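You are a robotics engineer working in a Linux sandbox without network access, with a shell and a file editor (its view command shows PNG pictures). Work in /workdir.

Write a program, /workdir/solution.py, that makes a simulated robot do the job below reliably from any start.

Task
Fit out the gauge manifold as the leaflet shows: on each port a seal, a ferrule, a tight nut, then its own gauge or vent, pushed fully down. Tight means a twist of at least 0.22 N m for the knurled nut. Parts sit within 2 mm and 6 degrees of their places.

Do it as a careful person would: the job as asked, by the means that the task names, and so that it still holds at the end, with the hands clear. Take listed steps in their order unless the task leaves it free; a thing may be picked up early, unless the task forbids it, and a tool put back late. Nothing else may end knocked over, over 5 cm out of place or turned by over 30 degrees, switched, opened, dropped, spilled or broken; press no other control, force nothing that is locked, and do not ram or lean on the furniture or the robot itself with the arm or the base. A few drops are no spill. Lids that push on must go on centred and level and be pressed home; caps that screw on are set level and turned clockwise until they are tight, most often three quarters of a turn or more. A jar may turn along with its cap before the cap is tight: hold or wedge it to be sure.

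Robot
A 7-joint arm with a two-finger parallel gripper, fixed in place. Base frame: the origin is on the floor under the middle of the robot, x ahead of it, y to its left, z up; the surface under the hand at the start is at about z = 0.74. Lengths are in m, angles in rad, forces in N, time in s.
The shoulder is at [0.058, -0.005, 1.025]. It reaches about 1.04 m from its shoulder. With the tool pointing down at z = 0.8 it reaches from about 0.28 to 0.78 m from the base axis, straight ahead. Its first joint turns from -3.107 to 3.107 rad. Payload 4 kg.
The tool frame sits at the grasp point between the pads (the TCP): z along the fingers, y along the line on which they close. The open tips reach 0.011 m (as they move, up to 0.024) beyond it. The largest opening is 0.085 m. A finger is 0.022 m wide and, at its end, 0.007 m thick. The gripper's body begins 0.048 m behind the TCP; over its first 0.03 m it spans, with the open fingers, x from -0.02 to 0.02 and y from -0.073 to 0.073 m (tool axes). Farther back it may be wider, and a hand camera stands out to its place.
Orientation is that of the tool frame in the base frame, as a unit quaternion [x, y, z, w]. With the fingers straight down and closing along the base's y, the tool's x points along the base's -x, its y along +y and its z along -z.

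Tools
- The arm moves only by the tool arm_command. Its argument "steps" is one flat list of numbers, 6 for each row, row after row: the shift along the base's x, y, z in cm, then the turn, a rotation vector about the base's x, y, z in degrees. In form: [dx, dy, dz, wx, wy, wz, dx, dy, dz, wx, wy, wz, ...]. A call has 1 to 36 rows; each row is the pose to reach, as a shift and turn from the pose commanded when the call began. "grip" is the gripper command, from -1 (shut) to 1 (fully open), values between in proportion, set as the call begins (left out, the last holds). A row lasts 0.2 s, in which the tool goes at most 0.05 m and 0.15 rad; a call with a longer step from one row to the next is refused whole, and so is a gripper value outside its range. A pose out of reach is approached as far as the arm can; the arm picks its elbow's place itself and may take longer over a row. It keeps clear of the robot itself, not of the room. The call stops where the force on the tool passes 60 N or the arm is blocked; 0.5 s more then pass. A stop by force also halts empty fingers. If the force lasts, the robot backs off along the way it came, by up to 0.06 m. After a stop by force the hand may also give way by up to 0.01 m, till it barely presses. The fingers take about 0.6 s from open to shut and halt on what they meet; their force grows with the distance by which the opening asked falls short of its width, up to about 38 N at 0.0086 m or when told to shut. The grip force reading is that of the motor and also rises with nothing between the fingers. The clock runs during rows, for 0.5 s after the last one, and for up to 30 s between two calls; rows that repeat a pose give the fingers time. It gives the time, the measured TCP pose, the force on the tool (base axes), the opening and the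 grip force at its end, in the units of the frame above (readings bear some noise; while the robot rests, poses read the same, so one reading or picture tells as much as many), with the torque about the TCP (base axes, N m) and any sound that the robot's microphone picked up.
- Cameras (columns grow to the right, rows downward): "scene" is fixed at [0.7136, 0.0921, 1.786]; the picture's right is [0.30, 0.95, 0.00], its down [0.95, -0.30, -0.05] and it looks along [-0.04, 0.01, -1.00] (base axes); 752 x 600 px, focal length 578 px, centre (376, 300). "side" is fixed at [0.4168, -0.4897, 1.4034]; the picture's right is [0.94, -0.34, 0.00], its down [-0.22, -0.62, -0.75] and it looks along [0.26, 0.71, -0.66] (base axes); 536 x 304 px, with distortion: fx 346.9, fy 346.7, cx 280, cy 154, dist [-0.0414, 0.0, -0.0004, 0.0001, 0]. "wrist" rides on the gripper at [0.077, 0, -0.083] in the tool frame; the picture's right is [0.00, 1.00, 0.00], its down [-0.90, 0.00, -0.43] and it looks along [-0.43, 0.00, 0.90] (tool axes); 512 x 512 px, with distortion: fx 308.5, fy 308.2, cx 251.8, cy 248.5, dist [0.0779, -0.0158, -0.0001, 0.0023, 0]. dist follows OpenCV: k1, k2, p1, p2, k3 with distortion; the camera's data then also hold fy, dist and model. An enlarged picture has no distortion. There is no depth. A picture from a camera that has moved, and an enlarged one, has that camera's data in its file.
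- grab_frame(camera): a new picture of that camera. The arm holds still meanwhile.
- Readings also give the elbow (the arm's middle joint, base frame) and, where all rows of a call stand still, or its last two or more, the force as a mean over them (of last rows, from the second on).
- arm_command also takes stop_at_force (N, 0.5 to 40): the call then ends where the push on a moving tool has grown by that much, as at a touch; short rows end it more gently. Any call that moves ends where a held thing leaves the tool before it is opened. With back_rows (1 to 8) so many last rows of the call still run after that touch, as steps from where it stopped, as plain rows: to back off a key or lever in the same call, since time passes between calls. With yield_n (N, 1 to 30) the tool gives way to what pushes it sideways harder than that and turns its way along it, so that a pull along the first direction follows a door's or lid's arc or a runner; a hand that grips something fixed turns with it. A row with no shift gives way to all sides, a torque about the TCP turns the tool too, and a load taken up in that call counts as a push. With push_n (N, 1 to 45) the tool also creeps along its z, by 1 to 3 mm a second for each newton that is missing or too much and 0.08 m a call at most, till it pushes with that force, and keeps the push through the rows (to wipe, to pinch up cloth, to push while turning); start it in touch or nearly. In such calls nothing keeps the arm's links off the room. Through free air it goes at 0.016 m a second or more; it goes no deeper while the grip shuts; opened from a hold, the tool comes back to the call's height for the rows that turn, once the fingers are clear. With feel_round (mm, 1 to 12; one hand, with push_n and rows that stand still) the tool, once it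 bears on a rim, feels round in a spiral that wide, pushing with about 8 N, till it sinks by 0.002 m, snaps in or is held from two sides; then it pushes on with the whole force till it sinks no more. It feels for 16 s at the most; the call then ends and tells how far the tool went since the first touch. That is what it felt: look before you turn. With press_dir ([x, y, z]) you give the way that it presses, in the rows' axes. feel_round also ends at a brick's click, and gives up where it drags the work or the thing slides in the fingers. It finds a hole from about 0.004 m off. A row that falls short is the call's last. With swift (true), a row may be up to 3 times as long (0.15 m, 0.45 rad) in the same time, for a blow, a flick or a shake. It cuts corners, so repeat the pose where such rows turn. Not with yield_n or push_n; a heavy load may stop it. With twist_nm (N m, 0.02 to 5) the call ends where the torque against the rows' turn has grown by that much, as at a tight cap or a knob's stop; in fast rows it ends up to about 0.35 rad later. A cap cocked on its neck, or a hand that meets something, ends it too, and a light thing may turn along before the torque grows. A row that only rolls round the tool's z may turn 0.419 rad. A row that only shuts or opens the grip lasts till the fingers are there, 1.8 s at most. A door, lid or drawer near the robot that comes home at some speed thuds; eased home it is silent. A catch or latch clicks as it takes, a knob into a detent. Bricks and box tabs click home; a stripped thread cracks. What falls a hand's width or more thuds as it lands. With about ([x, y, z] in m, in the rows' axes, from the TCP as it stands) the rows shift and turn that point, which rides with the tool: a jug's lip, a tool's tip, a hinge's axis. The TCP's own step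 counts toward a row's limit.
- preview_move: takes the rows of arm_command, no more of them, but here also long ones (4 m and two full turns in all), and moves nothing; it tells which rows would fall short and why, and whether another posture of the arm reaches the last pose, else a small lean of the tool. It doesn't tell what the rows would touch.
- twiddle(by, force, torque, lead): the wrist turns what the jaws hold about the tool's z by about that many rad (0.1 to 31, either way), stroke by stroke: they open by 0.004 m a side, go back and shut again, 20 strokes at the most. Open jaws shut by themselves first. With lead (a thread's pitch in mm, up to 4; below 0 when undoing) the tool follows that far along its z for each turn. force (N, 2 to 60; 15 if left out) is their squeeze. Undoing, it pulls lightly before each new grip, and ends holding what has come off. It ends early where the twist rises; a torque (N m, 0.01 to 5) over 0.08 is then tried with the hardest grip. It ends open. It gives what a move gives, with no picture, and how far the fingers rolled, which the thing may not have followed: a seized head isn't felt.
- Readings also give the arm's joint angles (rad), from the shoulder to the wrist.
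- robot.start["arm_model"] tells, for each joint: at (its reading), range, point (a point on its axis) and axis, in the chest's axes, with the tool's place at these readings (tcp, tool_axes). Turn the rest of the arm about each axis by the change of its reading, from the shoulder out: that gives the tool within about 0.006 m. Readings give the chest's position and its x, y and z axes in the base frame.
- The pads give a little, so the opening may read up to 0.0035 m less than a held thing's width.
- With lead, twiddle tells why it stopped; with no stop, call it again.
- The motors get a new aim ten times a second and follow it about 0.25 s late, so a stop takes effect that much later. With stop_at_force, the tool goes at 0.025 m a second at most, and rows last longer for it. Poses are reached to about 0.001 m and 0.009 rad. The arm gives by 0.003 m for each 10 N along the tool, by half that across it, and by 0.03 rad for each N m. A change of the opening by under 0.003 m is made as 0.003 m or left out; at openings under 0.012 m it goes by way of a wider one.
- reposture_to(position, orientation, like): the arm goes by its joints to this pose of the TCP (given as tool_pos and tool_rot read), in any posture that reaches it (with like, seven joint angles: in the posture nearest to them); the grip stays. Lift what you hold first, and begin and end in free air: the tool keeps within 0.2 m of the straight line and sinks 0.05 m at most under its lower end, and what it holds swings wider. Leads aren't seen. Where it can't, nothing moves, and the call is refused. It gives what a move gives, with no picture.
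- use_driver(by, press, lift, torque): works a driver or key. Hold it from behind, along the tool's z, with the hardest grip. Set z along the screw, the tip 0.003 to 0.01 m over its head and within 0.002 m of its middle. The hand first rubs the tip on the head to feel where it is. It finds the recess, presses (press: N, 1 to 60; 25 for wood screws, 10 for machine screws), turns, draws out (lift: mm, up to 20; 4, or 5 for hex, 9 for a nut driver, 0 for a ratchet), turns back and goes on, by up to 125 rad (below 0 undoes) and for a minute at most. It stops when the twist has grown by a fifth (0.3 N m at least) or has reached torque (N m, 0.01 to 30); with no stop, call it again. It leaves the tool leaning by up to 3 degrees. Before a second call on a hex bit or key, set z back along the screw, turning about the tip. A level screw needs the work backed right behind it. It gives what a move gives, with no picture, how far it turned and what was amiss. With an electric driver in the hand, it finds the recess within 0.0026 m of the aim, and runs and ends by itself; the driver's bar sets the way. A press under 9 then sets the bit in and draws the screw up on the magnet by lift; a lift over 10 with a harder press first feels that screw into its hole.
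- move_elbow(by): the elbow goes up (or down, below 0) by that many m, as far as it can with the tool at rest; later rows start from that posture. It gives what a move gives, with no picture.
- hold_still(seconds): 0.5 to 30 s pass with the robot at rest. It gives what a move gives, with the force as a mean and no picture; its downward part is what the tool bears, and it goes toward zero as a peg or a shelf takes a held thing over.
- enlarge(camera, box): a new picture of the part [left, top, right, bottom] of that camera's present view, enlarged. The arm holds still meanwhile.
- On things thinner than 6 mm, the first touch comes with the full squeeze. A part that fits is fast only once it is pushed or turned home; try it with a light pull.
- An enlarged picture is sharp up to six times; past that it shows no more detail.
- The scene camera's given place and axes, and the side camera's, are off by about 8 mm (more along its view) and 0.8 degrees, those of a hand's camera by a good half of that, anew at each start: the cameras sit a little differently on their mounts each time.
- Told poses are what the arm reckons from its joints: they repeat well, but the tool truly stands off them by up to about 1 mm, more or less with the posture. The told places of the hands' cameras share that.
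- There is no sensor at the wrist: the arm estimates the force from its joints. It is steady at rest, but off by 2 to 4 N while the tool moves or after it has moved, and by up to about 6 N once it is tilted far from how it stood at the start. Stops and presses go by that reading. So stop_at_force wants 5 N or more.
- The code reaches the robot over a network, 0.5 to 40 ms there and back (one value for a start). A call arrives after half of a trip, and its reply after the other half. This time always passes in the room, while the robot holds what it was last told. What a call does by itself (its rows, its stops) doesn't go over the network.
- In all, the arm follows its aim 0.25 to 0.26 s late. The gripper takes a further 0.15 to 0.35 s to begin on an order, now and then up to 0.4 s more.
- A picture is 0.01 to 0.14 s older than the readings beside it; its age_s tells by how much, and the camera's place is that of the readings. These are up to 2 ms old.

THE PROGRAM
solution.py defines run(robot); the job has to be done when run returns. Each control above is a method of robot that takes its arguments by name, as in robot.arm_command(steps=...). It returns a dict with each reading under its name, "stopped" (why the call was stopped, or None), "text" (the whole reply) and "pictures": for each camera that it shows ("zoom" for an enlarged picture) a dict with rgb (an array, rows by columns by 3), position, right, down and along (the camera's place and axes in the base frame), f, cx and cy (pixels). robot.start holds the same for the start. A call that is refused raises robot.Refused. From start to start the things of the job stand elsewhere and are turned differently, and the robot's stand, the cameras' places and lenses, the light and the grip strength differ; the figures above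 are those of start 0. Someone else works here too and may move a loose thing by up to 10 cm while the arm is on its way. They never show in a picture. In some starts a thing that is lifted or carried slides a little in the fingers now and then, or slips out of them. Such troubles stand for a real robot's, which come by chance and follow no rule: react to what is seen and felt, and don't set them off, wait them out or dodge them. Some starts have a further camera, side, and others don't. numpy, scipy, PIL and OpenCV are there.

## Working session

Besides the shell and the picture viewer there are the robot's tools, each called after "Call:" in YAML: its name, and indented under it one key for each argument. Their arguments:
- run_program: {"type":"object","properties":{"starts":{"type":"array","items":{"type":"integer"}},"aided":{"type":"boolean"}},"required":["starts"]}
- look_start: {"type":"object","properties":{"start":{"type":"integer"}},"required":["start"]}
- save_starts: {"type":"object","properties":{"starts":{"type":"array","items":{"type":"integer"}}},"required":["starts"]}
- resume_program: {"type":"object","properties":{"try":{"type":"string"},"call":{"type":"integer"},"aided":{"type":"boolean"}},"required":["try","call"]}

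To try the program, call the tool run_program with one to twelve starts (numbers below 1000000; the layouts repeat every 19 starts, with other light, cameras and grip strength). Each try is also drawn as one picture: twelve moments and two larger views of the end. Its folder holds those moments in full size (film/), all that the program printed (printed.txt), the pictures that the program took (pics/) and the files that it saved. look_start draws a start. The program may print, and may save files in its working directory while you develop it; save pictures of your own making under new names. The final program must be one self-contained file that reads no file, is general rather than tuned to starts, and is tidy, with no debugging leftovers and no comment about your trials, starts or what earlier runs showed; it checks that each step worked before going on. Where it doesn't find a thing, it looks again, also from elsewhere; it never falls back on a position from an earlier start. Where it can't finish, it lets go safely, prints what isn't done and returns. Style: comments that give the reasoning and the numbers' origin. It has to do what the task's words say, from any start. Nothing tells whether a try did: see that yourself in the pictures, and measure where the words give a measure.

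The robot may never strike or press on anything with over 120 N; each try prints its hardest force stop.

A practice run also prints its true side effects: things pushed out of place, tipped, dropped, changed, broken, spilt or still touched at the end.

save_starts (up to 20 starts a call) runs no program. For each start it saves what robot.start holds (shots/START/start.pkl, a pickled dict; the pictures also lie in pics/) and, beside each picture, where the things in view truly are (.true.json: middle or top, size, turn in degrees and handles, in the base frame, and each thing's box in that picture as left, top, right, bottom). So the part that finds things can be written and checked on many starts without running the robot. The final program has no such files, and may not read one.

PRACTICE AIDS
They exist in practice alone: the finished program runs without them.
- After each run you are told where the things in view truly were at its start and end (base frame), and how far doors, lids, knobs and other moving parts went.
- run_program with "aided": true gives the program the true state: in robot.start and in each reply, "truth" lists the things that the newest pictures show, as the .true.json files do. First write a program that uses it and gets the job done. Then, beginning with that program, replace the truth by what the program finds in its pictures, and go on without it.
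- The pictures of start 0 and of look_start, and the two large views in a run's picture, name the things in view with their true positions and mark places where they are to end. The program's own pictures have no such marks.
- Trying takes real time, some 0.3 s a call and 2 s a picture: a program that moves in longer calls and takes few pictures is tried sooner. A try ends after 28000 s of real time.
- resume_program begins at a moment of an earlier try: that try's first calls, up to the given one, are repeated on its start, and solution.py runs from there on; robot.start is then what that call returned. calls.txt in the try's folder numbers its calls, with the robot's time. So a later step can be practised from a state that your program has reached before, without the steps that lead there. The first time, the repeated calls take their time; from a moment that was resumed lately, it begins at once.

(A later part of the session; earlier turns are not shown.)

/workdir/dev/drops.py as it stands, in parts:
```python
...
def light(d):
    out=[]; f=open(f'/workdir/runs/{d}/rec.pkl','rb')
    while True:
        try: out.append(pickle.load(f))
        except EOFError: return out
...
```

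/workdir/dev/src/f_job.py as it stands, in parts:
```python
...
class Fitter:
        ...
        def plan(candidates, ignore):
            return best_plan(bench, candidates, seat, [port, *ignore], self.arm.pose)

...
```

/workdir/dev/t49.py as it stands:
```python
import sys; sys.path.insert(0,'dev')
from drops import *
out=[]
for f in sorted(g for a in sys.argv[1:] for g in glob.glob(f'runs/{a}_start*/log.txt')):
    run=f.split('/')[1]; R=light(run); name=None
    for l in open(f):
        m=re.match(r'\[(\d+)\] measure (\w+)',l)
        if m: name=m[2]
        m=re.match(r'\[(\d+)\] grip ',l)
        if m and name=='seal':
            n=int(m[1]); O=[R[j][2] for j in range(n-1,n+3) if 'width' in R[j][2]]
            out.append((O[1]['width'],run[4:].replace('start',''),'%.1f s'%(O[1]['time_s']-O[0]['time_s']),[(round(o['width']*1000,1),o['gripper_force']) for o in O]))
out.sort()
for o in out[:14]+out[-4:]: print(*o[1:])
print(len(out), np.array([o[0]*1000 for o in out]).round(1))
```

Call:
run_program:
  starts: [233,234,235,236,237,238,239,240]
  aided: true

```text
start 233: the program ran to its end; ended at 337 s after 200 calls; force stops 0; side effects: none; picture: runs/093_start233/film.png
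truly, at the start (base frame, m): rubber seal middle [0.684, -0.02, 0.757], turned -67.0 degrees; brass ferrule middle [0.518, 0.404, 0.745], turned -134.0 degrees; thermal gauge middle [0.5, 0.313, 0.794], turned -74.0 degrees; rubber seal middle [0.661, 0.035, 0.757], turned -67.0 degrees; brass ferrule middle [0.674, 0.223, 0.745], turned -33.0 degrees; thermocouple gauge middle [0.731, 0.253, 0.793], turned -19.0 degrees; rubber seal middle [0.629, -0.044, 0.757], turned -67.0 degrees; brass ferrule middle [0.61, 0.686, 0.745], turned 123.0 degrees; cold cathode gauge middle [0.484, 0.513, 0.795], turned -116.0 degrees; rubber seal middle [0.605, 0.011, 0.757], turned -67.0 degrees; brass ferrule middle [0.755, 0.587, 0.745], turned -171.0 degrees; vent fitting middle [0.421, 0.324, 0.786], turned 111.0 degrees; knurled nut middle [0.686, 0.116, 0.749], turned -146.0 degrees; knurled nut middle [0.517, -0.073, 0.749], turned 29.0 degrees; knurled nut middle [0.477, 0.194, 0.749], turned -145.0 degrees; knurled nut middle [0.692, -0.133, 0.749], turned 149.0 degrees
truly, at the end (base frame, m): rubber seal middle [0.635, 0.22, 0.811], turned -70.0 degrees; brass ferrule middle [0.518, 0.404, 0.745], turned -134.0 degrees; thermal gauge middle [0.5, 0.313, 0.794], turned -74.0 degrees; rubber seal middle [0.782, 0.302, 0.752], turned 146.0 degrees; brass ferrule middle [0.674, 0.223, 0.745], turned -33.0 degrees; thermocouple gauge middle [0.731, 0.253, 0.793], turned -19.0 degrees; rubber seal middle [0.635, 0.3, 0.811], turned -71.0 degrees; brass ferrule middle [0.61, 0.686, 0.745], turned 123.0 degrees; cold cathode gauge middle [0.484, 0.513, 0.795], turned -116.0 degrees; rubber seal middle [0.635, 0.14, 0.811], turned -77.0 degrees; brass ferrule middle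 [0.755, 0.587, 0.745], turned -171.0 degrees; vent fitting middle [0.421, 0.324, 0.786], turned 111.0 degrees; knurled nut middle [0.686, 0.116, 0.749], turned -146.0 degrees; knurled nut middle [0.517, -0.073, 0.749], turned 29.0 degrees; knurled nut middle [0.477, 0.194, 0.749], turned -145.0 degrees; knurled nut middle [0.692, -0.133, 0.749], turned 149.0 degrees
Port 4, seal: test drop
Port 4, seal: not in its place
Port 4, seal: there is no room to take the fallen seal
Port 4, seal: there is no room to take the fallen seal
Port 4, seal: there is no room to take the fallen seal
Not done on port 4 from the end cap: seal
calls 200 wall 475

start 234: the program ran to its end; ended at 649 s after 409 calls; force stops 0; side effects: none; picture: runs/093_start234/film.png
truly, at the start (base frame, m): rubber seal middle [0.689, -0.144, 0.757], turned -88.0 degrees; brass ferrule middle [0.441, 0.326, 0.745], turned -93.0 degrees; thermal gauge middle [0.497, 0.139, 0.794], turned -160.0 degrees; rubber seal middle [0.687, -0.084, 0.757], turned -88.0 degrees; brass ferrule middle [0.529, 0.355, 0.745], turned 4.0 degrees; thermocouple gauge middle [0.457, 0.38, 0.793], turned 127.0 degrees; rubber seal middle [0.629, -0.146, 0.757], turned -88.0 degrees; brass ferrule middle [0.583, 0.217, 0.745], turned 151.0 degrees; cold cathode gauge middle [0.832, 0.526, 0.795], turned 167.0 degrees; rubber seal middle [0.627, -0.086, 0.757], turned -88.0 degrees; brass ferrule middle [0.724, 0.374, 0.745], turned 67.0 degrees; vent fitting middle [0.479, 0.223, 0.786], turned -152.0 degrees; knurled nut middle [0.725, 0.162, 0.749], turned -108.0 degrees; knurled nut middle [0.526, -0.117, 0.749], turned 66.0 degrees; knurled nut middle [0.581, 0.033, 0.749], turned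 -144.0 degrees; knurled nut middle [0.673, -0.013, 0.749], turned 13.0 degrees
truly, at the end (base frame, m): 
Port 1, seal: test drop
Port 1, seal: test drop
Port 1, seal: not in its place
Port 1, seal: the seal does not lie as it seemed to
Port 1, seal: test drop
Port 1, seal: not in its place
Port 3, seal: the seal has slipped out
Port 3, seal: not in its place
calls 409 wall 730

start 235: the program ran to its end; ended at 241 s after 155 calls; force stops 0; side effects: none; picture: runs/093_start235/film.png
truly, at the start (base frame, m): rubber seal middle [0.65, -0.107, 0.757], turned -114.0 degrees; brass ferrule middle [0.715, 0.207, 0.745], turned 180.0 degrees; thermal gauge middle [0.686, 0.384, 0.794], turned 75.0 degrees; rubber seal middle [0.675, -0.052, 0.757], turned -114.0 degrees; brass ferrule middle [0.518, 0.18, 0.745], turned 27.0 degrees; thermocouple gauge middle [0.787, 0.623, 0.793], turned -18.0 degrees; rubber seal middle [0.595, -0.082, 0.757], turned -114.0 degrees; brass ferrule middle [0.512, 0.375, 0.745], turned 62.0 degrees; cold cathode gauge middle [0.533, 0.541, 0.795], turned -112.0 degrees; rubber seal middle [0.62, -0.028, 0.757], turned -114.0 degrees; brass ferrule middle [0.449, 0.408, 0.745], turned 38.0 degrees; vent fitting middle [0.603, 0.693, 0.786], turned -112.0 degrees; knurled nut middle [0.463, 0.29, 0.749], turned 151.0 degrees; knurled nut middle [0.506, -0.116, 0.749], turned 151.0 degrees; knurled nut middle [0.56, 0.24, 0.749], turned 19.0 degrees; knurled nut middle [0.474, 0.094, 0.749], turned -164.0 degrees
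truly, at the end (base frame, m): 
Port 1, seal: test drop
Port 1, seal: test drop
Port 1, seal: test drop
calls 155 wall 264

start 236: the program ran to its end; ended at 380 s after 243 calls; force stops 0; side effects: none; picture: runs/093_start236/film.png
truly, at the start (base frame, m): rubber seal middle [0.303, -0.507, 0.757], turned -164.0 degrees; brass ferrule middle [0.618, -0.319, 0.745], turned 78.0 degrees; thermal gauge middle [0.44, -0.12, 0.794], turned -170.0 degrees; rubber seal middle [0.361, -0.491, 0.757], turned -164.0 degrees; brass ferrule middle [0.603, 0.015, 0.745], turned 28.0 degrees; thermocouple gauge middle [0.726, -0.164, 0.793], turned -10.0 degrees; rubber seal middle [0.287, -0.45, 0.757], turned -164.0 degrees; brass ferrule middle [0.695, -0.282, 0.745], turned -15.0 degrees; cold cathode gauge middle [0.701, 0.109, 0.795], turned 66.0 degrees; rubber seal middle [0.345, -0.433, 0.757], turned -164.0 degrees; brass ferrule middle [0.863, 0.033, 0.745], turned 115.0 degrees; vent fitting middle [0.645, 0.05, 0.786], turned -56.0 degrees; knurled nut middle [0.515, -0.049, 0.749], turned -58.0 degrees; knurled nut middle [0.516, -0.438, 0.749], turned 34.0 degrees; knurled nut middle [0.248, -0.284, 0.749], turned 166.0 degrees; knurled nut middle [0.512, -0.237, 0.749], turned -92.0 degrees
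truly, at the end (base frame, m): rubber seal middle [0.534, -0.294, 0.811], turned -140.0 degrees; brass ferrule middle [0.618, -0.319, 0.745], turned 78.0 degrees; thermal gauge middle [0.44, -0.12, 0.794], turned -170.0 degrees; rubber seal middle [0.478, -0.35, 0.811], turned -150.0 degrees; brass ferrule middle [0.603, 0.015, 0.745], turned 28.0 degrees; thermocouple gauge middle [0.726, -0.164, 0.793], turned -10.0 degrees; rubber seal middle [0.591, -0.236, 0.811], turned 36.0 degrees; brass ferrule middle [0.695, -0.282, 0.745], turned -15.0 degrees; cold cathode gauge middle [0.701, 0.109, 0.795], turned 66.0 degrees; rubber seal middle [0.647, -0.18, 0.811], turned -38.0 degrees; brass ferrule middle [0.863, 0.033, 0.745], turned 115.0 degrees; vent fitting middle [0.645, 0.05, 0.786], turned -56.0 degrees; knurled nut middle [0.515, -0.049, 0.749], turned -58.0 degrees; knurled nut middle [0.516, -0.438, 0.749], turned 34.0 degrees; knurled nut middle [0.248, -0.284, 0.749], turned 166.0 degrees; knurled nut middle [0.512, -0.237, 0.749], turned -92.0 degrees
Port 1, seal: test drop
Port 1, seal: not in its place
Port 1, seal: test drop
Port 1, seal: not in its place
Port 1, seal: test drop
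Port 3, seal: the seal has slipped out
Port 3, seal: not in its place
Port 3, seal: the seal has slipped out
Port 3, seal: not in its place
calls 243 wall 391

start 237: the program ran to its end; ended at 235 s after 151 calls; force stops 0; side effects: none; picture: runs/093_start237/film.png
truly, at the start (base frame, m): rubber seal middle [0.732, -0.23, 0.757], turned -77.0 degrees; brass ferrule middle [0.6, 0.011, 0.745], turned -89.0 degrees; thermal gauge middle [0.693, 0.35, 0.794], turned -173.0 degrees; rubber seal middle [0.719, -0.171, 0.757], turned -77.0 degrees; brass ferrule middle [0.754, 0.297, 0.745], turned 123.0 degrees; thermocouple gauge middle [0.493, 0.288, 0.793], turned -170.0 degrees; rubber seal middle [0.674, -0.243, 0.757], turned -77.0 degrees; brass ferrule middle [0.768, 0.156, 0.745], turned -41.0 degrees; cold cathode gauge middle [0.869, 0.441, 0.795], turned -90.0 degrees; rubber seal middle [0.66, -0.185, 0.757], turned -77.0 degrees; brass ferrule middle [0.631, 0.287, 0.745], turned -85.0 degrees; vent fitting middle [0.599, 0.372, 0.786], turned 10.0 degrees; knurled nut middle [0.546, 0.016, 0.749], turned 11.0 degrees; knurled nut middle [0.507, -0.142, 0.749], turned 40.0 degrees; knurled nut middle [0.562, -0.058, 0.749], turned 20.0 degrees; knurled nut middle [0.755, -0.064, 0.749], turned -35.0 degrees
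truly, at the end (base frame, m): rubber seal middle [0.685, 0.23, 0.811], turned -101.0 degrees; brass ferrule middle [0.6, 0.011, 0.745], turned -89.0 degrees; thermal gauge middle [0.693, 0.35, 0.794], turned -173.0 degrees; rubber seal middle [0.685, -0.011, 0.811], turned -81.0 degrees; brass ferrule middle [0.754, 0.297, 0.745], turned 123.0 degrees; thermocouple gauge middle [0.493, 0.288, 0.793], turned -170.0 degrees; rubber seal middle [0.685, 0.07, 0.811], turned -78.0 degrees; brass ferrule middle [0.768, 0.156, 0.745], turned -41.0 degrees; cold cathode gauge middle [0.869, 0.441, 0.795], turned -90.0 degrees; rubber seal middle [0.685, 0.15, 0.811], turned 15.0 degrees; brass ferrule middle [0.631, 0.287, 0.745], turned -85.0 degrees; vent fitting middle [0.599, 0.372, 0.786], turned 10.0 degrees; knurled nut middle [0.546, 0.016, 0.749], turned 11.0 degrees; knurled nut middle [0.507, -0.142, 0.749], turned 40.0 degrees; knurled nut middle [0.562, -0.058, 0.749], turned 20.0 degrees; knurled nut middle [0.755, -0.064, 0.749], turned -35.0 degrees
Port 2, seal: test drop
Port 2, seal: test drop
Port 3, seal: test drop
calls 151 wall 268

start 238: the program ran to its end; ended at 728 s after 841 calls; force stops 0; side effects: none; picture: runs/093_start238/film.png
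truly, at the start (base frame, m): rubber seal middle [0.674, -0.267, 0.757], turned -77.0 degrees; brass ferrule middle [0.53, 0.326, 0.745], turned 81.0 degrees; thermal gauge middle [0.758, 0.216, 0.794], turned 149.0 degrees; rubber seal middle [0.66, -0.209, 0.757], turned -77.0 degrees; brass ferrule middle [0.596, 0.065, 0.745], turned 21.0 degrees; thermocouple gauge middle [0.476, 0.046, 0.793], turned 165.0 degrees; rubber seal middle [0.616, -0.281, 0.757], turned -77.0 degrees; brass ferrule middle [0.77, 0.057, 0.745], turned -173.0 degrees; cold cathode gauge middle [0.56, 0.138, 0.795], turned 76.0 degrees; rubber seal middle [0.602, -0.223, 0.757], turned -77.0 degrees; brass ferrule middle [0.821, 0.427, 0.745], turned -154.0 degrees; vent fitting middle [0.821, 0.364, 0.786], turned 72.0 degrees; knurled nut middle [0.548, -0.07, 0.749], turned 34.0 degrees; knurled nut middle [0.582, 0.238, 0.749], turned -29.0 degrees; knurled nut middle [0.805, -0.32, 0.749], turned 141.0 degrees; knurled nut middle [0.497, -0.186, 0.749], turned 109.0 degrees
truly, at the end (base frame, m): rubber seal middle [0.685, 0.1, 0.811], turned -80.0 degrees; brass ferrule middle [0.53, 0.326, 0.745], turned 81.0 degrees; thermal gauge middle [0.758, 0.216, 0.794], turned 149.0 degrees; rubber seal middle [0.685, 0.02, 0.811], turned -80.0 degrees; brass ferrule middle [0.596, 0.065, 0.745], turned 21.0 degrees; thermocouple gauge middle [0.476, 0.046, 0.793], turned 165.0 degrees; rubber seal middle [0.68, 0.018, 0.817], turned -107.0 degrees; brass ferrule middle [0.77, 0.057, 0.745], turned -173.0 degrees; cold cathode gauge middle [0.56, 0.138, 0.795], turned 76.0 degrees; rubber seal middle [0.685, -0.06, 0.811], turned -81.0 degrees; brass ferrule middle [0.821,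 0.427, 0.745], turned -154.0 degrees; vent fitting middle [0.821, 0.364, 0.786], turned 72.0 degrees; knurled nut middle [0.548, -0.07, 0.749], turned 34.0 degrees; knurled nut middle [0.582, 0.238, 0.749], turned -29.0 degrees; knurled nut middle [0.805, -0.32, 0.749], turned 141.0 degrees; knurled nut middle [0.497, -0.186, 0.749], turned 109.0 degrees
Port 4, seal: test drop
Port 4, seal: not in its place
Port 4, seal: there is no seal where one seemed to be
Port 4, seal: not in its place
Port 4, seal: there is no seal where one seemed to be
Port 4, seal: not in its place
Port 4, seal: no loose seal is to be seen
Port 4, seal: not in its place
Port 4, seal: no loose seal is to be seen
Port 4, seal: not in its place
Port 4, seal: there is no seal where one seemed to be
Port 4, seal: not in its place
Port 4, seal: no loose seal is to be seen
Not done on port 4 from the end cap: seal
calls 841 wall 801

start 239: the program ran to its end; ended at 534 s after 396 calls; force stops 0; side effects: none; picture: runs/093_start239/film.png
truly, at the start (base frame, m): rubber seal middle [0.642, -0.217, 0.757], turned -93.0 degrees; brass ferrule middle [0.629, 0.117, 0.745], turned -102.0 degrees; thermal gauge middle [0.659, 0.309, 0.794], turned 102.0 degrees; rubber seal middle [0.644, -0.157, 0.757], turned -93.0 degrees; brass ferrule middle [0.489, 0.114, 0.745], turned 121.0 degrees; thermocouple gauge middle [0.489, 0.478, 0.793], turned 53.0 degrees; rubber seal middle [0.582, -0.214, 0.757], turned -93.0 degrees; brass ferrule middle [0.396, 0.302, 0.745], turned 70.0 degrees; cold cathode gauge middle [0.458, 0.312, 0.795], turned -94.0 degrees; rubber seal middle [0.585, -0.154, 0.757], turned -93.0 degrees; brass ferrule middle [0.466, -0.004, 0.745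], turned 132.0 degrees; vent fitting middle [0.785, 0.376, 0.786], turned 1.0 degrees; knurled nut middle [0.52, -0.074, 0.749], turned -10.0 degrees; knurled nut middle [0.564, 0.292, 0.749], turned 34.0 degrees; knurled nut middle [0.481, 0.246, 0.749], turned -174.0 degrees; knurled nut middle [0.481, -0.185, 0.749], turned -20.0 degrees
truly, at the end (base frame, m): rubber seal middle [0.585, -0.01, 0.811], turned -89.0 degrees; brass ferrule middle [0.629, 0.117, 0.745], turned -102.0 degrees; thermal gauge middle [0.659, 0.309, 0.794], turned 102.0 degrees; rubber seal middle [0.585, 0.23, 0.811], turned -100.0 degrees; brass ferrule middle [0.489, 0.114, 0.745], turned 121.0 degrees; thermocouple gauge middle [0.489, 0.478, 0.793], turned 53.0 degrees; rubber seal middle [0.585, 0.07, 0.811], turned -90.0 degrees; brass ferrule middle [0.396, 0.302, 0.745], turned 70.0 degrees; cold cathode gauge middle [0.458, 0.312, 0.795], turned -94.0 degrees; rubber seal middle [0.585, 0.149, 0.811], turned -9.0 degrees; brass ferrule middle [0.466, -0.004, 0.745], turned 132.0 degrees; vent fitting middle [0.785, 0.376, 0.786], turned 1.0 degrees; knurled nut middle [0.52, -0.074, 0.749], turned -10.0 degrees; knurled nut middle [0.564, 0.292, 0.749], turned 34.0 degrees; knurled nut middle [0.481, 0.246, 0.749], turned -174.0 degrees; knurled nut middle [0.481, -0.185, 0.749], turned -20.0 degrees
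Port 1, seal: test drop
Port 1, seal: test drop
Port 1, seal: not in its place
Port 2, seal: not in its place
Port 3, seal: not in its place
Port 3, seal: test drop
Port 4, seal: the seal has slipped out
Port 4, seal: not in its place
Port 4, seal: the seal has slipped out
Port 4, seal: not in its place
Port 4, seal: stopped in row 9: the held thing left the tool; the commanded pose is now the measured one
Port 4, seal: not in its place
calls 396 wall 595

start 240: the program ran to its end; ended at 409 s after 238 calls; force stops 0; side effects: none; picture: runs/093_start240/film.png
truly, at the start (base frame, m): rubber seal middle [0.729, -0.082, 0.757], turned -74.0 degrees; brass ferrule middle [0.543, 0.226, 0.745], turned -26.0 degrees; thermal gauge middle [0.398, 0.524, 0.76], turned -121.0 degrees; rubber seal middle [0.712, -0.024, 0.757], turned -74.0 degrees; brass ferrule middle [0.695, 0.172, 0.745], turned 153.0 degrees; thermocouple gauge middle [0.373, 0.459, 0.793], turned -63.0 degrees; rubber seal middle [0.671, -0.098, 0.757], turned -74.0 degrees; brass ferrule middle [0.667, 0.41, 0.745], turned 112.0 degrees; cold cathode gauge middle [0.476, 0.417, 0.765], turned -116.0 degrees; rubber seal middle [0.655, -0.04, 0.757], turned -74.0 degrees; brass ferrule middle [0.455, 0.185, 0.745], turned 35.0 degrees; vent fitting middle [0.344, 0.621, 0.754], turned -162.0 degrees; knurled nut middle [0.517, 0.043, 0.749], turned -105.0 degrees; knurled nut middle [0.411, 0.349, 0.749], turned -148.0 degrees; knurled nut middle [0.651, 0.093, 0.749], turned -177.0 degrees; knurled nut middle [0.436, -0.048, 0.749], turned -61.0 degrees
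truly, at the end (base frame, m): 
Port 1, seal: test drop
Port 1, seal: not in its place
Port 1, seal: the seal does not lie as it seemed to
Port 1, seal: test drop
Port 4, seal: test drop
calls 238 wall 479
```

```bash
cd /workdir; cp dev/solution_081.py solution.py; python3 dev/t49.py 093
```

```text
240 0.7 s [(16.3, 3.3), (16.3, 3.4), (16.3, 2.7), (16.3, 3.3)]
240 0.8 s [(16.3, 2.2), (16.3, 2.6), (16.3, 2.3), (16.3, 1.9)]
234 0.7 s [(16.4, 3.3), (16.4, 3.5), (16.4, 3.7), (16.4, 3.6)]
236 0.7 s [(16.5, 4.1), (16.5, 3.9), (16.5, 3.8), (16.5, 3.8)]
236 0.7 s [(16.7, 3.6), (16.7, 4.5), (16.5, 3.6), (16.5, 3.7)]
238 0.7 s [(16.7, 3.1), (16.7, 2.9), (16.7, 3.5), (16.7, 3.3)]
234 0.7 s [(16.8, 2.8), (16.8, 3.6), (16.8, 3.3), (16.8, 3.0)]
233 0.7 s [(16.9, 3.0), (16.9, 2.7), (16.9, 3.0), (16.9, 2.9)]
240 0.8 s [(17.1, 1.9), (17.1, 2.4), (17.1, 1.9), (17.1, 2.4)]
237 0.8 s [(17.5, 2.2), (17.5, 1.5), (17.5, 2.6), (17.5, 2.4)]
236 0.7 s [(17.6, 3.1), (17.6, 3.2), (17.6, 2.2), (17.6, 2.4)]
233 0.7 s [(17.9, 2.3), (17.9, 1.5), (17.9, 2.2), (17.9, 1.8)]
240 0.7 s [(17.9, 1.7), (17.9, 1.5), (17.9, 2.0), (17.9, 1.7)]
240 0.7 s [(17.9, 1.8), (17.9, 2.0), (17.5, 1.6), (17.5, 1.6)]
239 0.7 s [(18.7, 2.4), (18.7, 2.4), (18.7, 2.6), (18.7, 1.8)]
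239 0.7 s [(19.2, 2.6), (18.7, 2.2), (18.0, 0.1), (18.0, 0.0)]
239 0.7 s [(19.2, 2.1), (19.2, 2.3), (17.5, 0.0), (17.5, 0.1)]
239 0.7 s [(19.9, 4.2), (19.6, 3.8), (18.7, 1.7), (18.7, 1.7)]
55 [16.3 16.3 16.4 16.5 16.7 16.7 16.8 16.9 17.1 17.5 17.6 17.9 17.9 17.9 17.9 17.9 18.  18.  18.  18.  18.  18.  18.  18.  18.  18.  18.  18.  18.  18.  18.  18.  18.  18.  18.  18.3 18.4 18.4 18.4
 18.4 18.4 18.4 18.5 18.5 18.5 18.5 18.5 18.7 18.7 18.7 18.7 18.7 18.7 19.2 19.6]
```

```bash
cd /workdir; cat > dev/t50.py <<'E'
import sys; sys.path.insert(0,'dev')
from drops import *
from scipy.spatial.transform import Rotation
for f in sorted(g for a in sys.argv[1:] for g in glob.glob(f'runs/{a}*/log.txt')):
    run=f.split('/')[1]; R=light(run); g=None
    for l in open(f):
        m=re.match(r'\[(\d+)\] (\w+)',l)
        if not m: continue
        n=int(m[1])
        if m[2]=='plan': plan=l.strip()
        if m[2]=='descend': dl=l.strip()
        if m[2]=='grip': g=n; gd=dl
        if m[2]=='TROUBLE' and ('slipped' in l or 'left the' in l or 'missed' in l):
            print(run,plan[:75],'|',gd[:75])
            for j in range(g-2,min(n+3,len(R))):
                o=R[j][2]
                if 'width' not in o: continue
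                p=np.array(o['tool_pos']); Rm=Rotation.from_quat(o['tool_rot']).as_matrix()
                T=sorted([t for t in o.get('truth') or [] if t['name']=='rubber seal'],key=lambda t:np.linalg.norm((p-t['centre'])[:2]))[:1]
                print('   ',j,p,o['width'],o['gripper_force'],(o['stopped'] or '')[:18],[(t['centre'],((t['centre']-p)@Rm*1000).round(1).tolist(),t['tilt']) for t in T])
E
python3 dev/t50.py 093
```

```text
093_start234 [314] plan seal [ 0.6328 -0.0259  0.7421] tilt 0 higher 0 room 0.6265 25.57 | [317] descend [ 0.2867 -0.1792  0.1432] [-0.6 -1.3  0.8]
    317 [ 0.632 -0.027  0.763] 0.036 0.1  [([0.633, -0.026, 0.742], [1.1, -0.1, 21.2], 0)]
    318 [ 0.632 -0.027  0.764] 0.018 2.3  [([0.633, -0.026, 0.742], [0.9, -0.1, 21.8], 0)]
    319 [ 0.632 -0.027  0.764] 0.018 2.5  [([0.633, -0.026, 0.742], [0.9, -0.1, 21.8], 0)]
    320 [ 0.633 -0.026  0.889] 0.0172 0.1  [([0.637, 0.002, 0.742], [24.0, -14.5, 147.0], 0)]
    321 [0.604 0.224 0.9  ] 0.0172 0.0  [([0.635, 0.17, 0.811], [-10.6, 61.0, 89.5], 0)]
    322 [0.604 0.224 0.9  ] 0.0364 0.0  [([0.635, 0.17, 0.811], [-10.5, 61.0, 89.5], 0)]
    323 [0.548 0.201 0.974] 0.0364 0.1  [([0.635, 0.17, 0.811], [2.3, 62.3, 176.5], 0)]
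093_start236 [164] plan seal [ 0.4141 -0.4017  0.7423] tilt 0 higher 0 room 4.068 25.57  | [169] descend [ 0.0281 -0.5397 -0.1555] [-0.6  2.3 -0.6]
    169 [ 0.415 -0.4    0.763] 0.0361 0.1  [([0.414, -0.399, 0.742], [0.3, -1.4, 21.1], 0)]
    170 [ 0.414 -0.4    0.764] 0.018 2.1  [([0.415, -0.4, 0.742], [0.6, 0.1, 22.2], 1)]
    171 [ 0.414 -0.4    0.764] 0.018 1.9  [([0.415, -0.4, 0.742], [0.6, 0.1, 22.2], 1)]
    172 [ 0.414 -0.401  0.889] 0.0172 0.1  [([0.413, -0.4, 0.742], [0.1, -2.2, 147.3], 0)]
    173 [ 0.551 -0.237  0.901] 0.0172 0.0  [([0.534, -0.294, 0.811], [-16.7, 57.5, 90.0], 0)]
    174 [ 0.551 -0.237  0.901] 0.0361 0.2  [([0.534, -0.294, 0.811], [-16.6, 57.4, 89.9], 0)]
    175 [ 0.497 -0.211  0.974] 0.0361 0.1  [([0.534, -0.294, 0.811], [3.3, 59.6, 176.7], 0)]
093_start236 [186] plan seal [ 0.4127 -0.4002  0.7423] tilt 0 higher 0 room 4.647 25.57  | [189] descend [-0.1376 -0.2908 -0.2555] [0.2 1.4 1.1]
    189 [ 0.414 -0.4    0.763] 0.0361 0.1  [([0.413, -0.4, 0.742], [0.5, 0.6, 21.0], 0)]
    190 [ 0.414 -0.401  0.764] 0.018 1.9  [([0.414, -0.401, 0.742], [0.5, -0.1, 22.1], 0)]
    191 [ 0.414 -0.401  0.764] 0.018 2.1  [([0.414, -0.4, 0.742], [0.0, 0.6, 22.1], 0)]
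    192 [ 0.413 -0.4    0.889] 0.0172 0.1  [([0.413, -0.403, 0.742], [1.9, -2.5, 147.2], 0)]
    193 [ 0.562 -0.21   0.902] 0.0172 0.0  [([0.534, -0.294, 0.811], [32.4, 82.2, 90.3], 0)]
    194 [ 0.562 -0.211  0.902] 0.0361 0.0  [([0.534, -0.294, 0.811], [32.4, 82.0, 90.3], 0)]
    195 [ 0.506 -0.187  0.974] 0.0361 0.2  [([0.534, -0.294, 0.811], [1.4, 88.3, 176.1], 0)]
093_start239 [263] plan seal [ 0.6374 -0.03    0.7423] tilt 0 higher 0 room 0.5681 25.57 | [266] descend [ 0.8528 -0.1375  1.5444] [-1.  -0.3  2.9]
    266 [ 0.637 -0.03   0.765] 0.0355 0.1  [([0.636, -0.031, 0.742], [-1.1, 0.9, 22.8], 0)]
    267 [ 0.637 -0.03   0.764] 0.0192 2.1  [([0.635, -0.031, 0.742], [-1.8, 0.8, 22.0], 0)]
    268 [ 0.637 -0.03   0.764] 0.0192 2.3  [([0.635, -0.031, 0.742], [-1.8, 0.8, 22.0], 0)]
    269 [ 0.637 -0.03   0.888] 0.0175 0.0  [([0.634, -0.031, 0.742], [-3.8, 1.0, 146.4], 0)]
    270 [0.545 0.231 0.9  ] 0.0175 0.1  [([0.585, 0.149, 0.811], [39.9, 82.1, 89.4], 0)]
    271 [0.545 0.231 0.9  ] 0.0355 0.1  [([0.585, 0.149, 0.811], [39.9, 82.0, 89.4], 0)]
    272 [0.491 0.205 0.974] 0.0355 0.0  [([0.585, 0.149, 0.811], [-4.7, 90.4, 174.5], 0)]
093_start239 [281] plan seal [ 0.6354 -0.0295  0.7423] tilt 0 higher 0 room 0.5105 25.57 | [284] descend [ 0.4051 -0.2599  1.6444] [-1.3 -0.3  3. ]
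    284 [ 0.635 -0.03   0.765] 0.036 0.0  [([0.634, -0.031, 0.742], [-1.3, 0.8, 22.9], 0)]
    285 [ 0.636 -0.03   0.764] 0.0192 2.6  [([0.635, -0.027, 0.742], [-0.6, -2.9, 22.0], 0)]
    286 [ 0.635 -0.03   0.764] 0.0187 2.2  [([0.634, -0.027, 0.742], [-1.2, -2.7, 22.0], 0)]
    287 [ 0.635 -0.029  0.889] 0.018 0.1  [([0.634, -0.027, 0.742], [-1.2, -2.7, 147.1], 0)]
    288 [0.545 0.231 0.901] 0.018 0.0  [([0.585, 0.149, 0.811], [39.7, 81.9, 90.0], 0)]
    289 [0.545 0.231 0.9  ] 0.0355 0.0  [([0.585, 0.149, 0.811], [39.9, 82.0, 89.6], 0)]
    290 [0.49  0.205 0.974] 0.036 0.1  [([0.585, 0.149, 0.811], [-4.5, 90.9, 174.4], 0)]
093_start239 [281] plan seal [ 0.6354 -0.0295  0.7423] tilt 0 higher 0 room 0.5105 25.57 | [284] descend [ 0.4051 -0.2599  1.6444] [-1.3 -0.3  3. ]
    284 [ 0.635 -0.03   0.765] 0.036 0.0  [([0.634, -0.031, 0.742], [-1.3, 0.8, 22.9], 0)]
    285 [ 0.636 -0.03   0.764] 0.0192 2.6  [([0.635, -0.027, 0.742], [-0.6, -2.9, 22.0], 0)]
    286 [ 0.635 -0.03   0.764] 0.0187 2.2  [([0.634, -0.027, 0.742], [-1.2, -2.7, 22.0], 0)]
    287 [ 0.635 -0.029  0.889] 0.018 0.1  [([0.634, -0.027, 0.742], [-1.2, -2.7, 147.1], 0)]
    288 [0.545 0.231 0.901] 0.018 0.0  [([0.585, 0.149, 0.811], [39.7, 81.9, 90.0], 0)]
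    289 [0.545 0.231 0.9  ] 0.0355 0.0  [([0.585, 0.149, 0.811], [39.9, 82.0, 89.6], 0)]
    290 [0.49  0.205 0.974] 0.036 0.1  [([0.585, 0.149, 0.811], [-4.5, 90.9, 174.4], 0)]
    292 [0.561 0.221 0.897] 0.036 0.0  [([0.585, 0.149, 0.811], [-36.2, 75.2, 78.8], 0)]
    294 [0.627 0.107 0.994] 0.036 0.1  [([0.585, 0.07, 0.811], [-113.7, 28.8, 151.6], 0)]
    296 [ 0.575 -0.023  0.974] 0.036 0.1  [([0.585, -0.01, 0.811], [-52.7, -13.0, 154.1], 0)]
    298 [ 0.608 -0.025  0.889] 0.0355 0.0  [([0.634, -0.027, 0.742], [-25.8, 1.0, 147.6], 0)]
    300 [ 0.638 -0.033  0.888] 0.036 0.1  [([0.634, -0.027, 0.742], [-4.0, -5.0, 146.3], 0)]
    301 [ 0.638 -0.032  0.786] 0.0355 0.0  [([0.634, -0.027, 0.742], [-4.6, -4.8, 43.6], 0)]
    302 [ 0.638 -0.032  0.763] 0.0355 0.1 stopped in row 15: [([0.634, -0.028, 0.742], [-4.5, -3.4, 21.0], 0)]
    303 [ 0.639 -0.032  0.765] 0.0127 18.9  [([0.633, -0.032, 0.742], [-5.7, 0.4, 22.6], 0)]
    304 [ 0.639 -0.032  0.888] 0.0 16.6 stopped in row 9:  [([0.585, -0.01, 0.811], [-54.9, -20.0, 77.3], 0)]
    305 [ 0.639 -0.032  0.888] 0.036 0.1  [([0.585, -0.01, 0.811], [-54.9, -20.1, 77.1], 0)]
    306 [ 0.579 -0.029  0.974] 0.036 0.1  [([0.585, -0.01, 0.811], [-56.6, -19.0, 152.7], 0)]
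```

```bash
cd /workdir && ls dev | tail -100 | tr '\n' ' ' && echo && diff -r dev/src dev/src_081; cmp solution.py dev/solution_081.py && echo same; wc -l dev/src/* solution.py
```

```text
e5.py e6.py e7.py e8.py e9.py ed.py final.py fixed.pkl hand.py holds.py lg.sh lib.py mont.py pm.py pm2.py pm3.py pm4.py probe.py prof.py q.py r.sh rel.pkl sim.py sim2.py sim3.py solution_064.py solution_080.py solution_081.py src src_026 src_029 src_034 src_035 src_036 src_038 src_039 src_051 src_053 src_055 src_058 src_062 src_064 src_069 src_077 src_080 src_081 strays.pkl sum.py t1.py t10.py t11.py t12.py t13.py t14.py t15.py t16.py t17.py t18.py t19.py t2.py t20.py t21.py t22.py t23.py t24.py t25.py t26.py t27.py t28.py t29.py t3.py t30.py t31.py t32.py t33.py t34.py t35.py t36.py t37.py t38.py t39.py t4.py t40.py t41.py t42.py t43.py t44.py t45.py t46.py t47.py t48.py t49.py t5.py t50.py t6.py t7.py t8.py t9.py unused.py vis0.py 
diff -r dev/src/d_arm.py dev/src_081/d_arm.py
138c138
<         self.width, self.squeeze, self.time = reply["width"], reply["gripper_force"], reply["time_s"]
---
>         self.width, self.time = reply["width"], reply["time_s"]
diff -r dev/src/e_plan.py dev/src_081/e_plan.py
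15c15
<     """The opening with the fingers shut on the part; they squeeze the rubber seal to a slim oval."""
---
>     """The opening with the part in the fingers. The rubber seal holds only as a slim oval."""
diff -r dev/src/f_job.py dev/src_081/f_job.py
10,12d9
< # At this opening the seal's own spring holds it, with 2 N; from 21 mm on it falls out. Squeezed much
< # slimmer than the port's 20 mm bore, it would land on its two ends only, and might roll over.
< SEAL_GRIP = 17.5 * MM
326,329c323
<         if shape is SEAL:   # the gripper misses its aim by up to 2 mm, and would put that right in mid-air
<             arm.grip(arm.grip(SEAL_GRIP))
<         else:
<             arm.grip(shut_width(shape) - 9 * MM)   # 9 mm short gives the full force
---
>         arm.grip(shut_width(shape) - 9 * MM)   # 9 mm short gives the full force
342,344c336
<         """The pads give by up to 3.5 mm. A seal shows only in the motor's force, which idles at 0.2 N."""
<         if self.held is SEAL:
<             return self.arm.width > 2 * SEAL.height and self.arm.squeeze > 0.45
---
>         """The pads give by up to 3.5 mm."""
366,367c358
<             stretch = np.array([1, arm.width / (2 * shape.radius), 1])
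<             ways = [slide(ahead, 0.4 * MM, 12), slide(across, 0.4 * MM, 3)]
---
>             stretch, ways = np.array([1, 0.47, 1]), [slide(ahead, 0.4 * MM, 12), slide(across, 0.4 * MM, 3)]
416c407
<         """The fingers open a little first, and guide the part as it settles.
---
>         """The squeeze is eased off first, so that a seal slides down between the pads, level.
diff -r dev/src/x13.py dev/src_081/x13.py
3c3,4
<     self.find_bench(); self.calibrate(); self.survey(); self.search()
---
>     if self.bench is None:
>         self.find_bench(); self.calibrate(); self.survey(); self.search()
5d5
<     self.done |= {(s, p) for p, ss in enumerate(STEPS) for s in ss[1:]}
Only in dev/src: x25.py
Only in dev/src: x26.py
Only in dev/src: x27.py
same
   227 dev/src/a_head.py
   402 dev/src/b_vision.py
   246 dev/src/c_world.py
   210 dev/src/d_arm.py
   189 dev/src/e_plan.py
   853 dev/src/f_job.py
    64 dev/src/rec.py
    16 dev/src/x1.py
    35 dev/src/x10.py
    19 dev/src/x11.py
    10 dev/src/x12.py
     6 dev/src/x13.py
     8 dev/src/x14.py
    11 dev/src/x15.py
     7 dev/src/x16.py
    35 dev/src/x17.py
    21 dev/src/x18.py
    32 dev/src/x19.py
     2 dev/src/x2.py
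    33 dev/src/x20.py
    26 dev/src/x21.py
     4 dev/src/x22.py
    18 dev/src/x23.py
    16 dev/src/x24.py
    28 dev/src/x25.py
    30 dev/src/x26.py
    20 dev/src/x27.py
    26 dev/src/x3.py
    10 dev/src/x4.py
    31 dev/src/x5.py
    12 dev/src/x6.py
    16 dev/src/x7.py
    17 dev/src/x8.py
     8 dev/src/x9.py
  2063 solution.py
  4751 total
```

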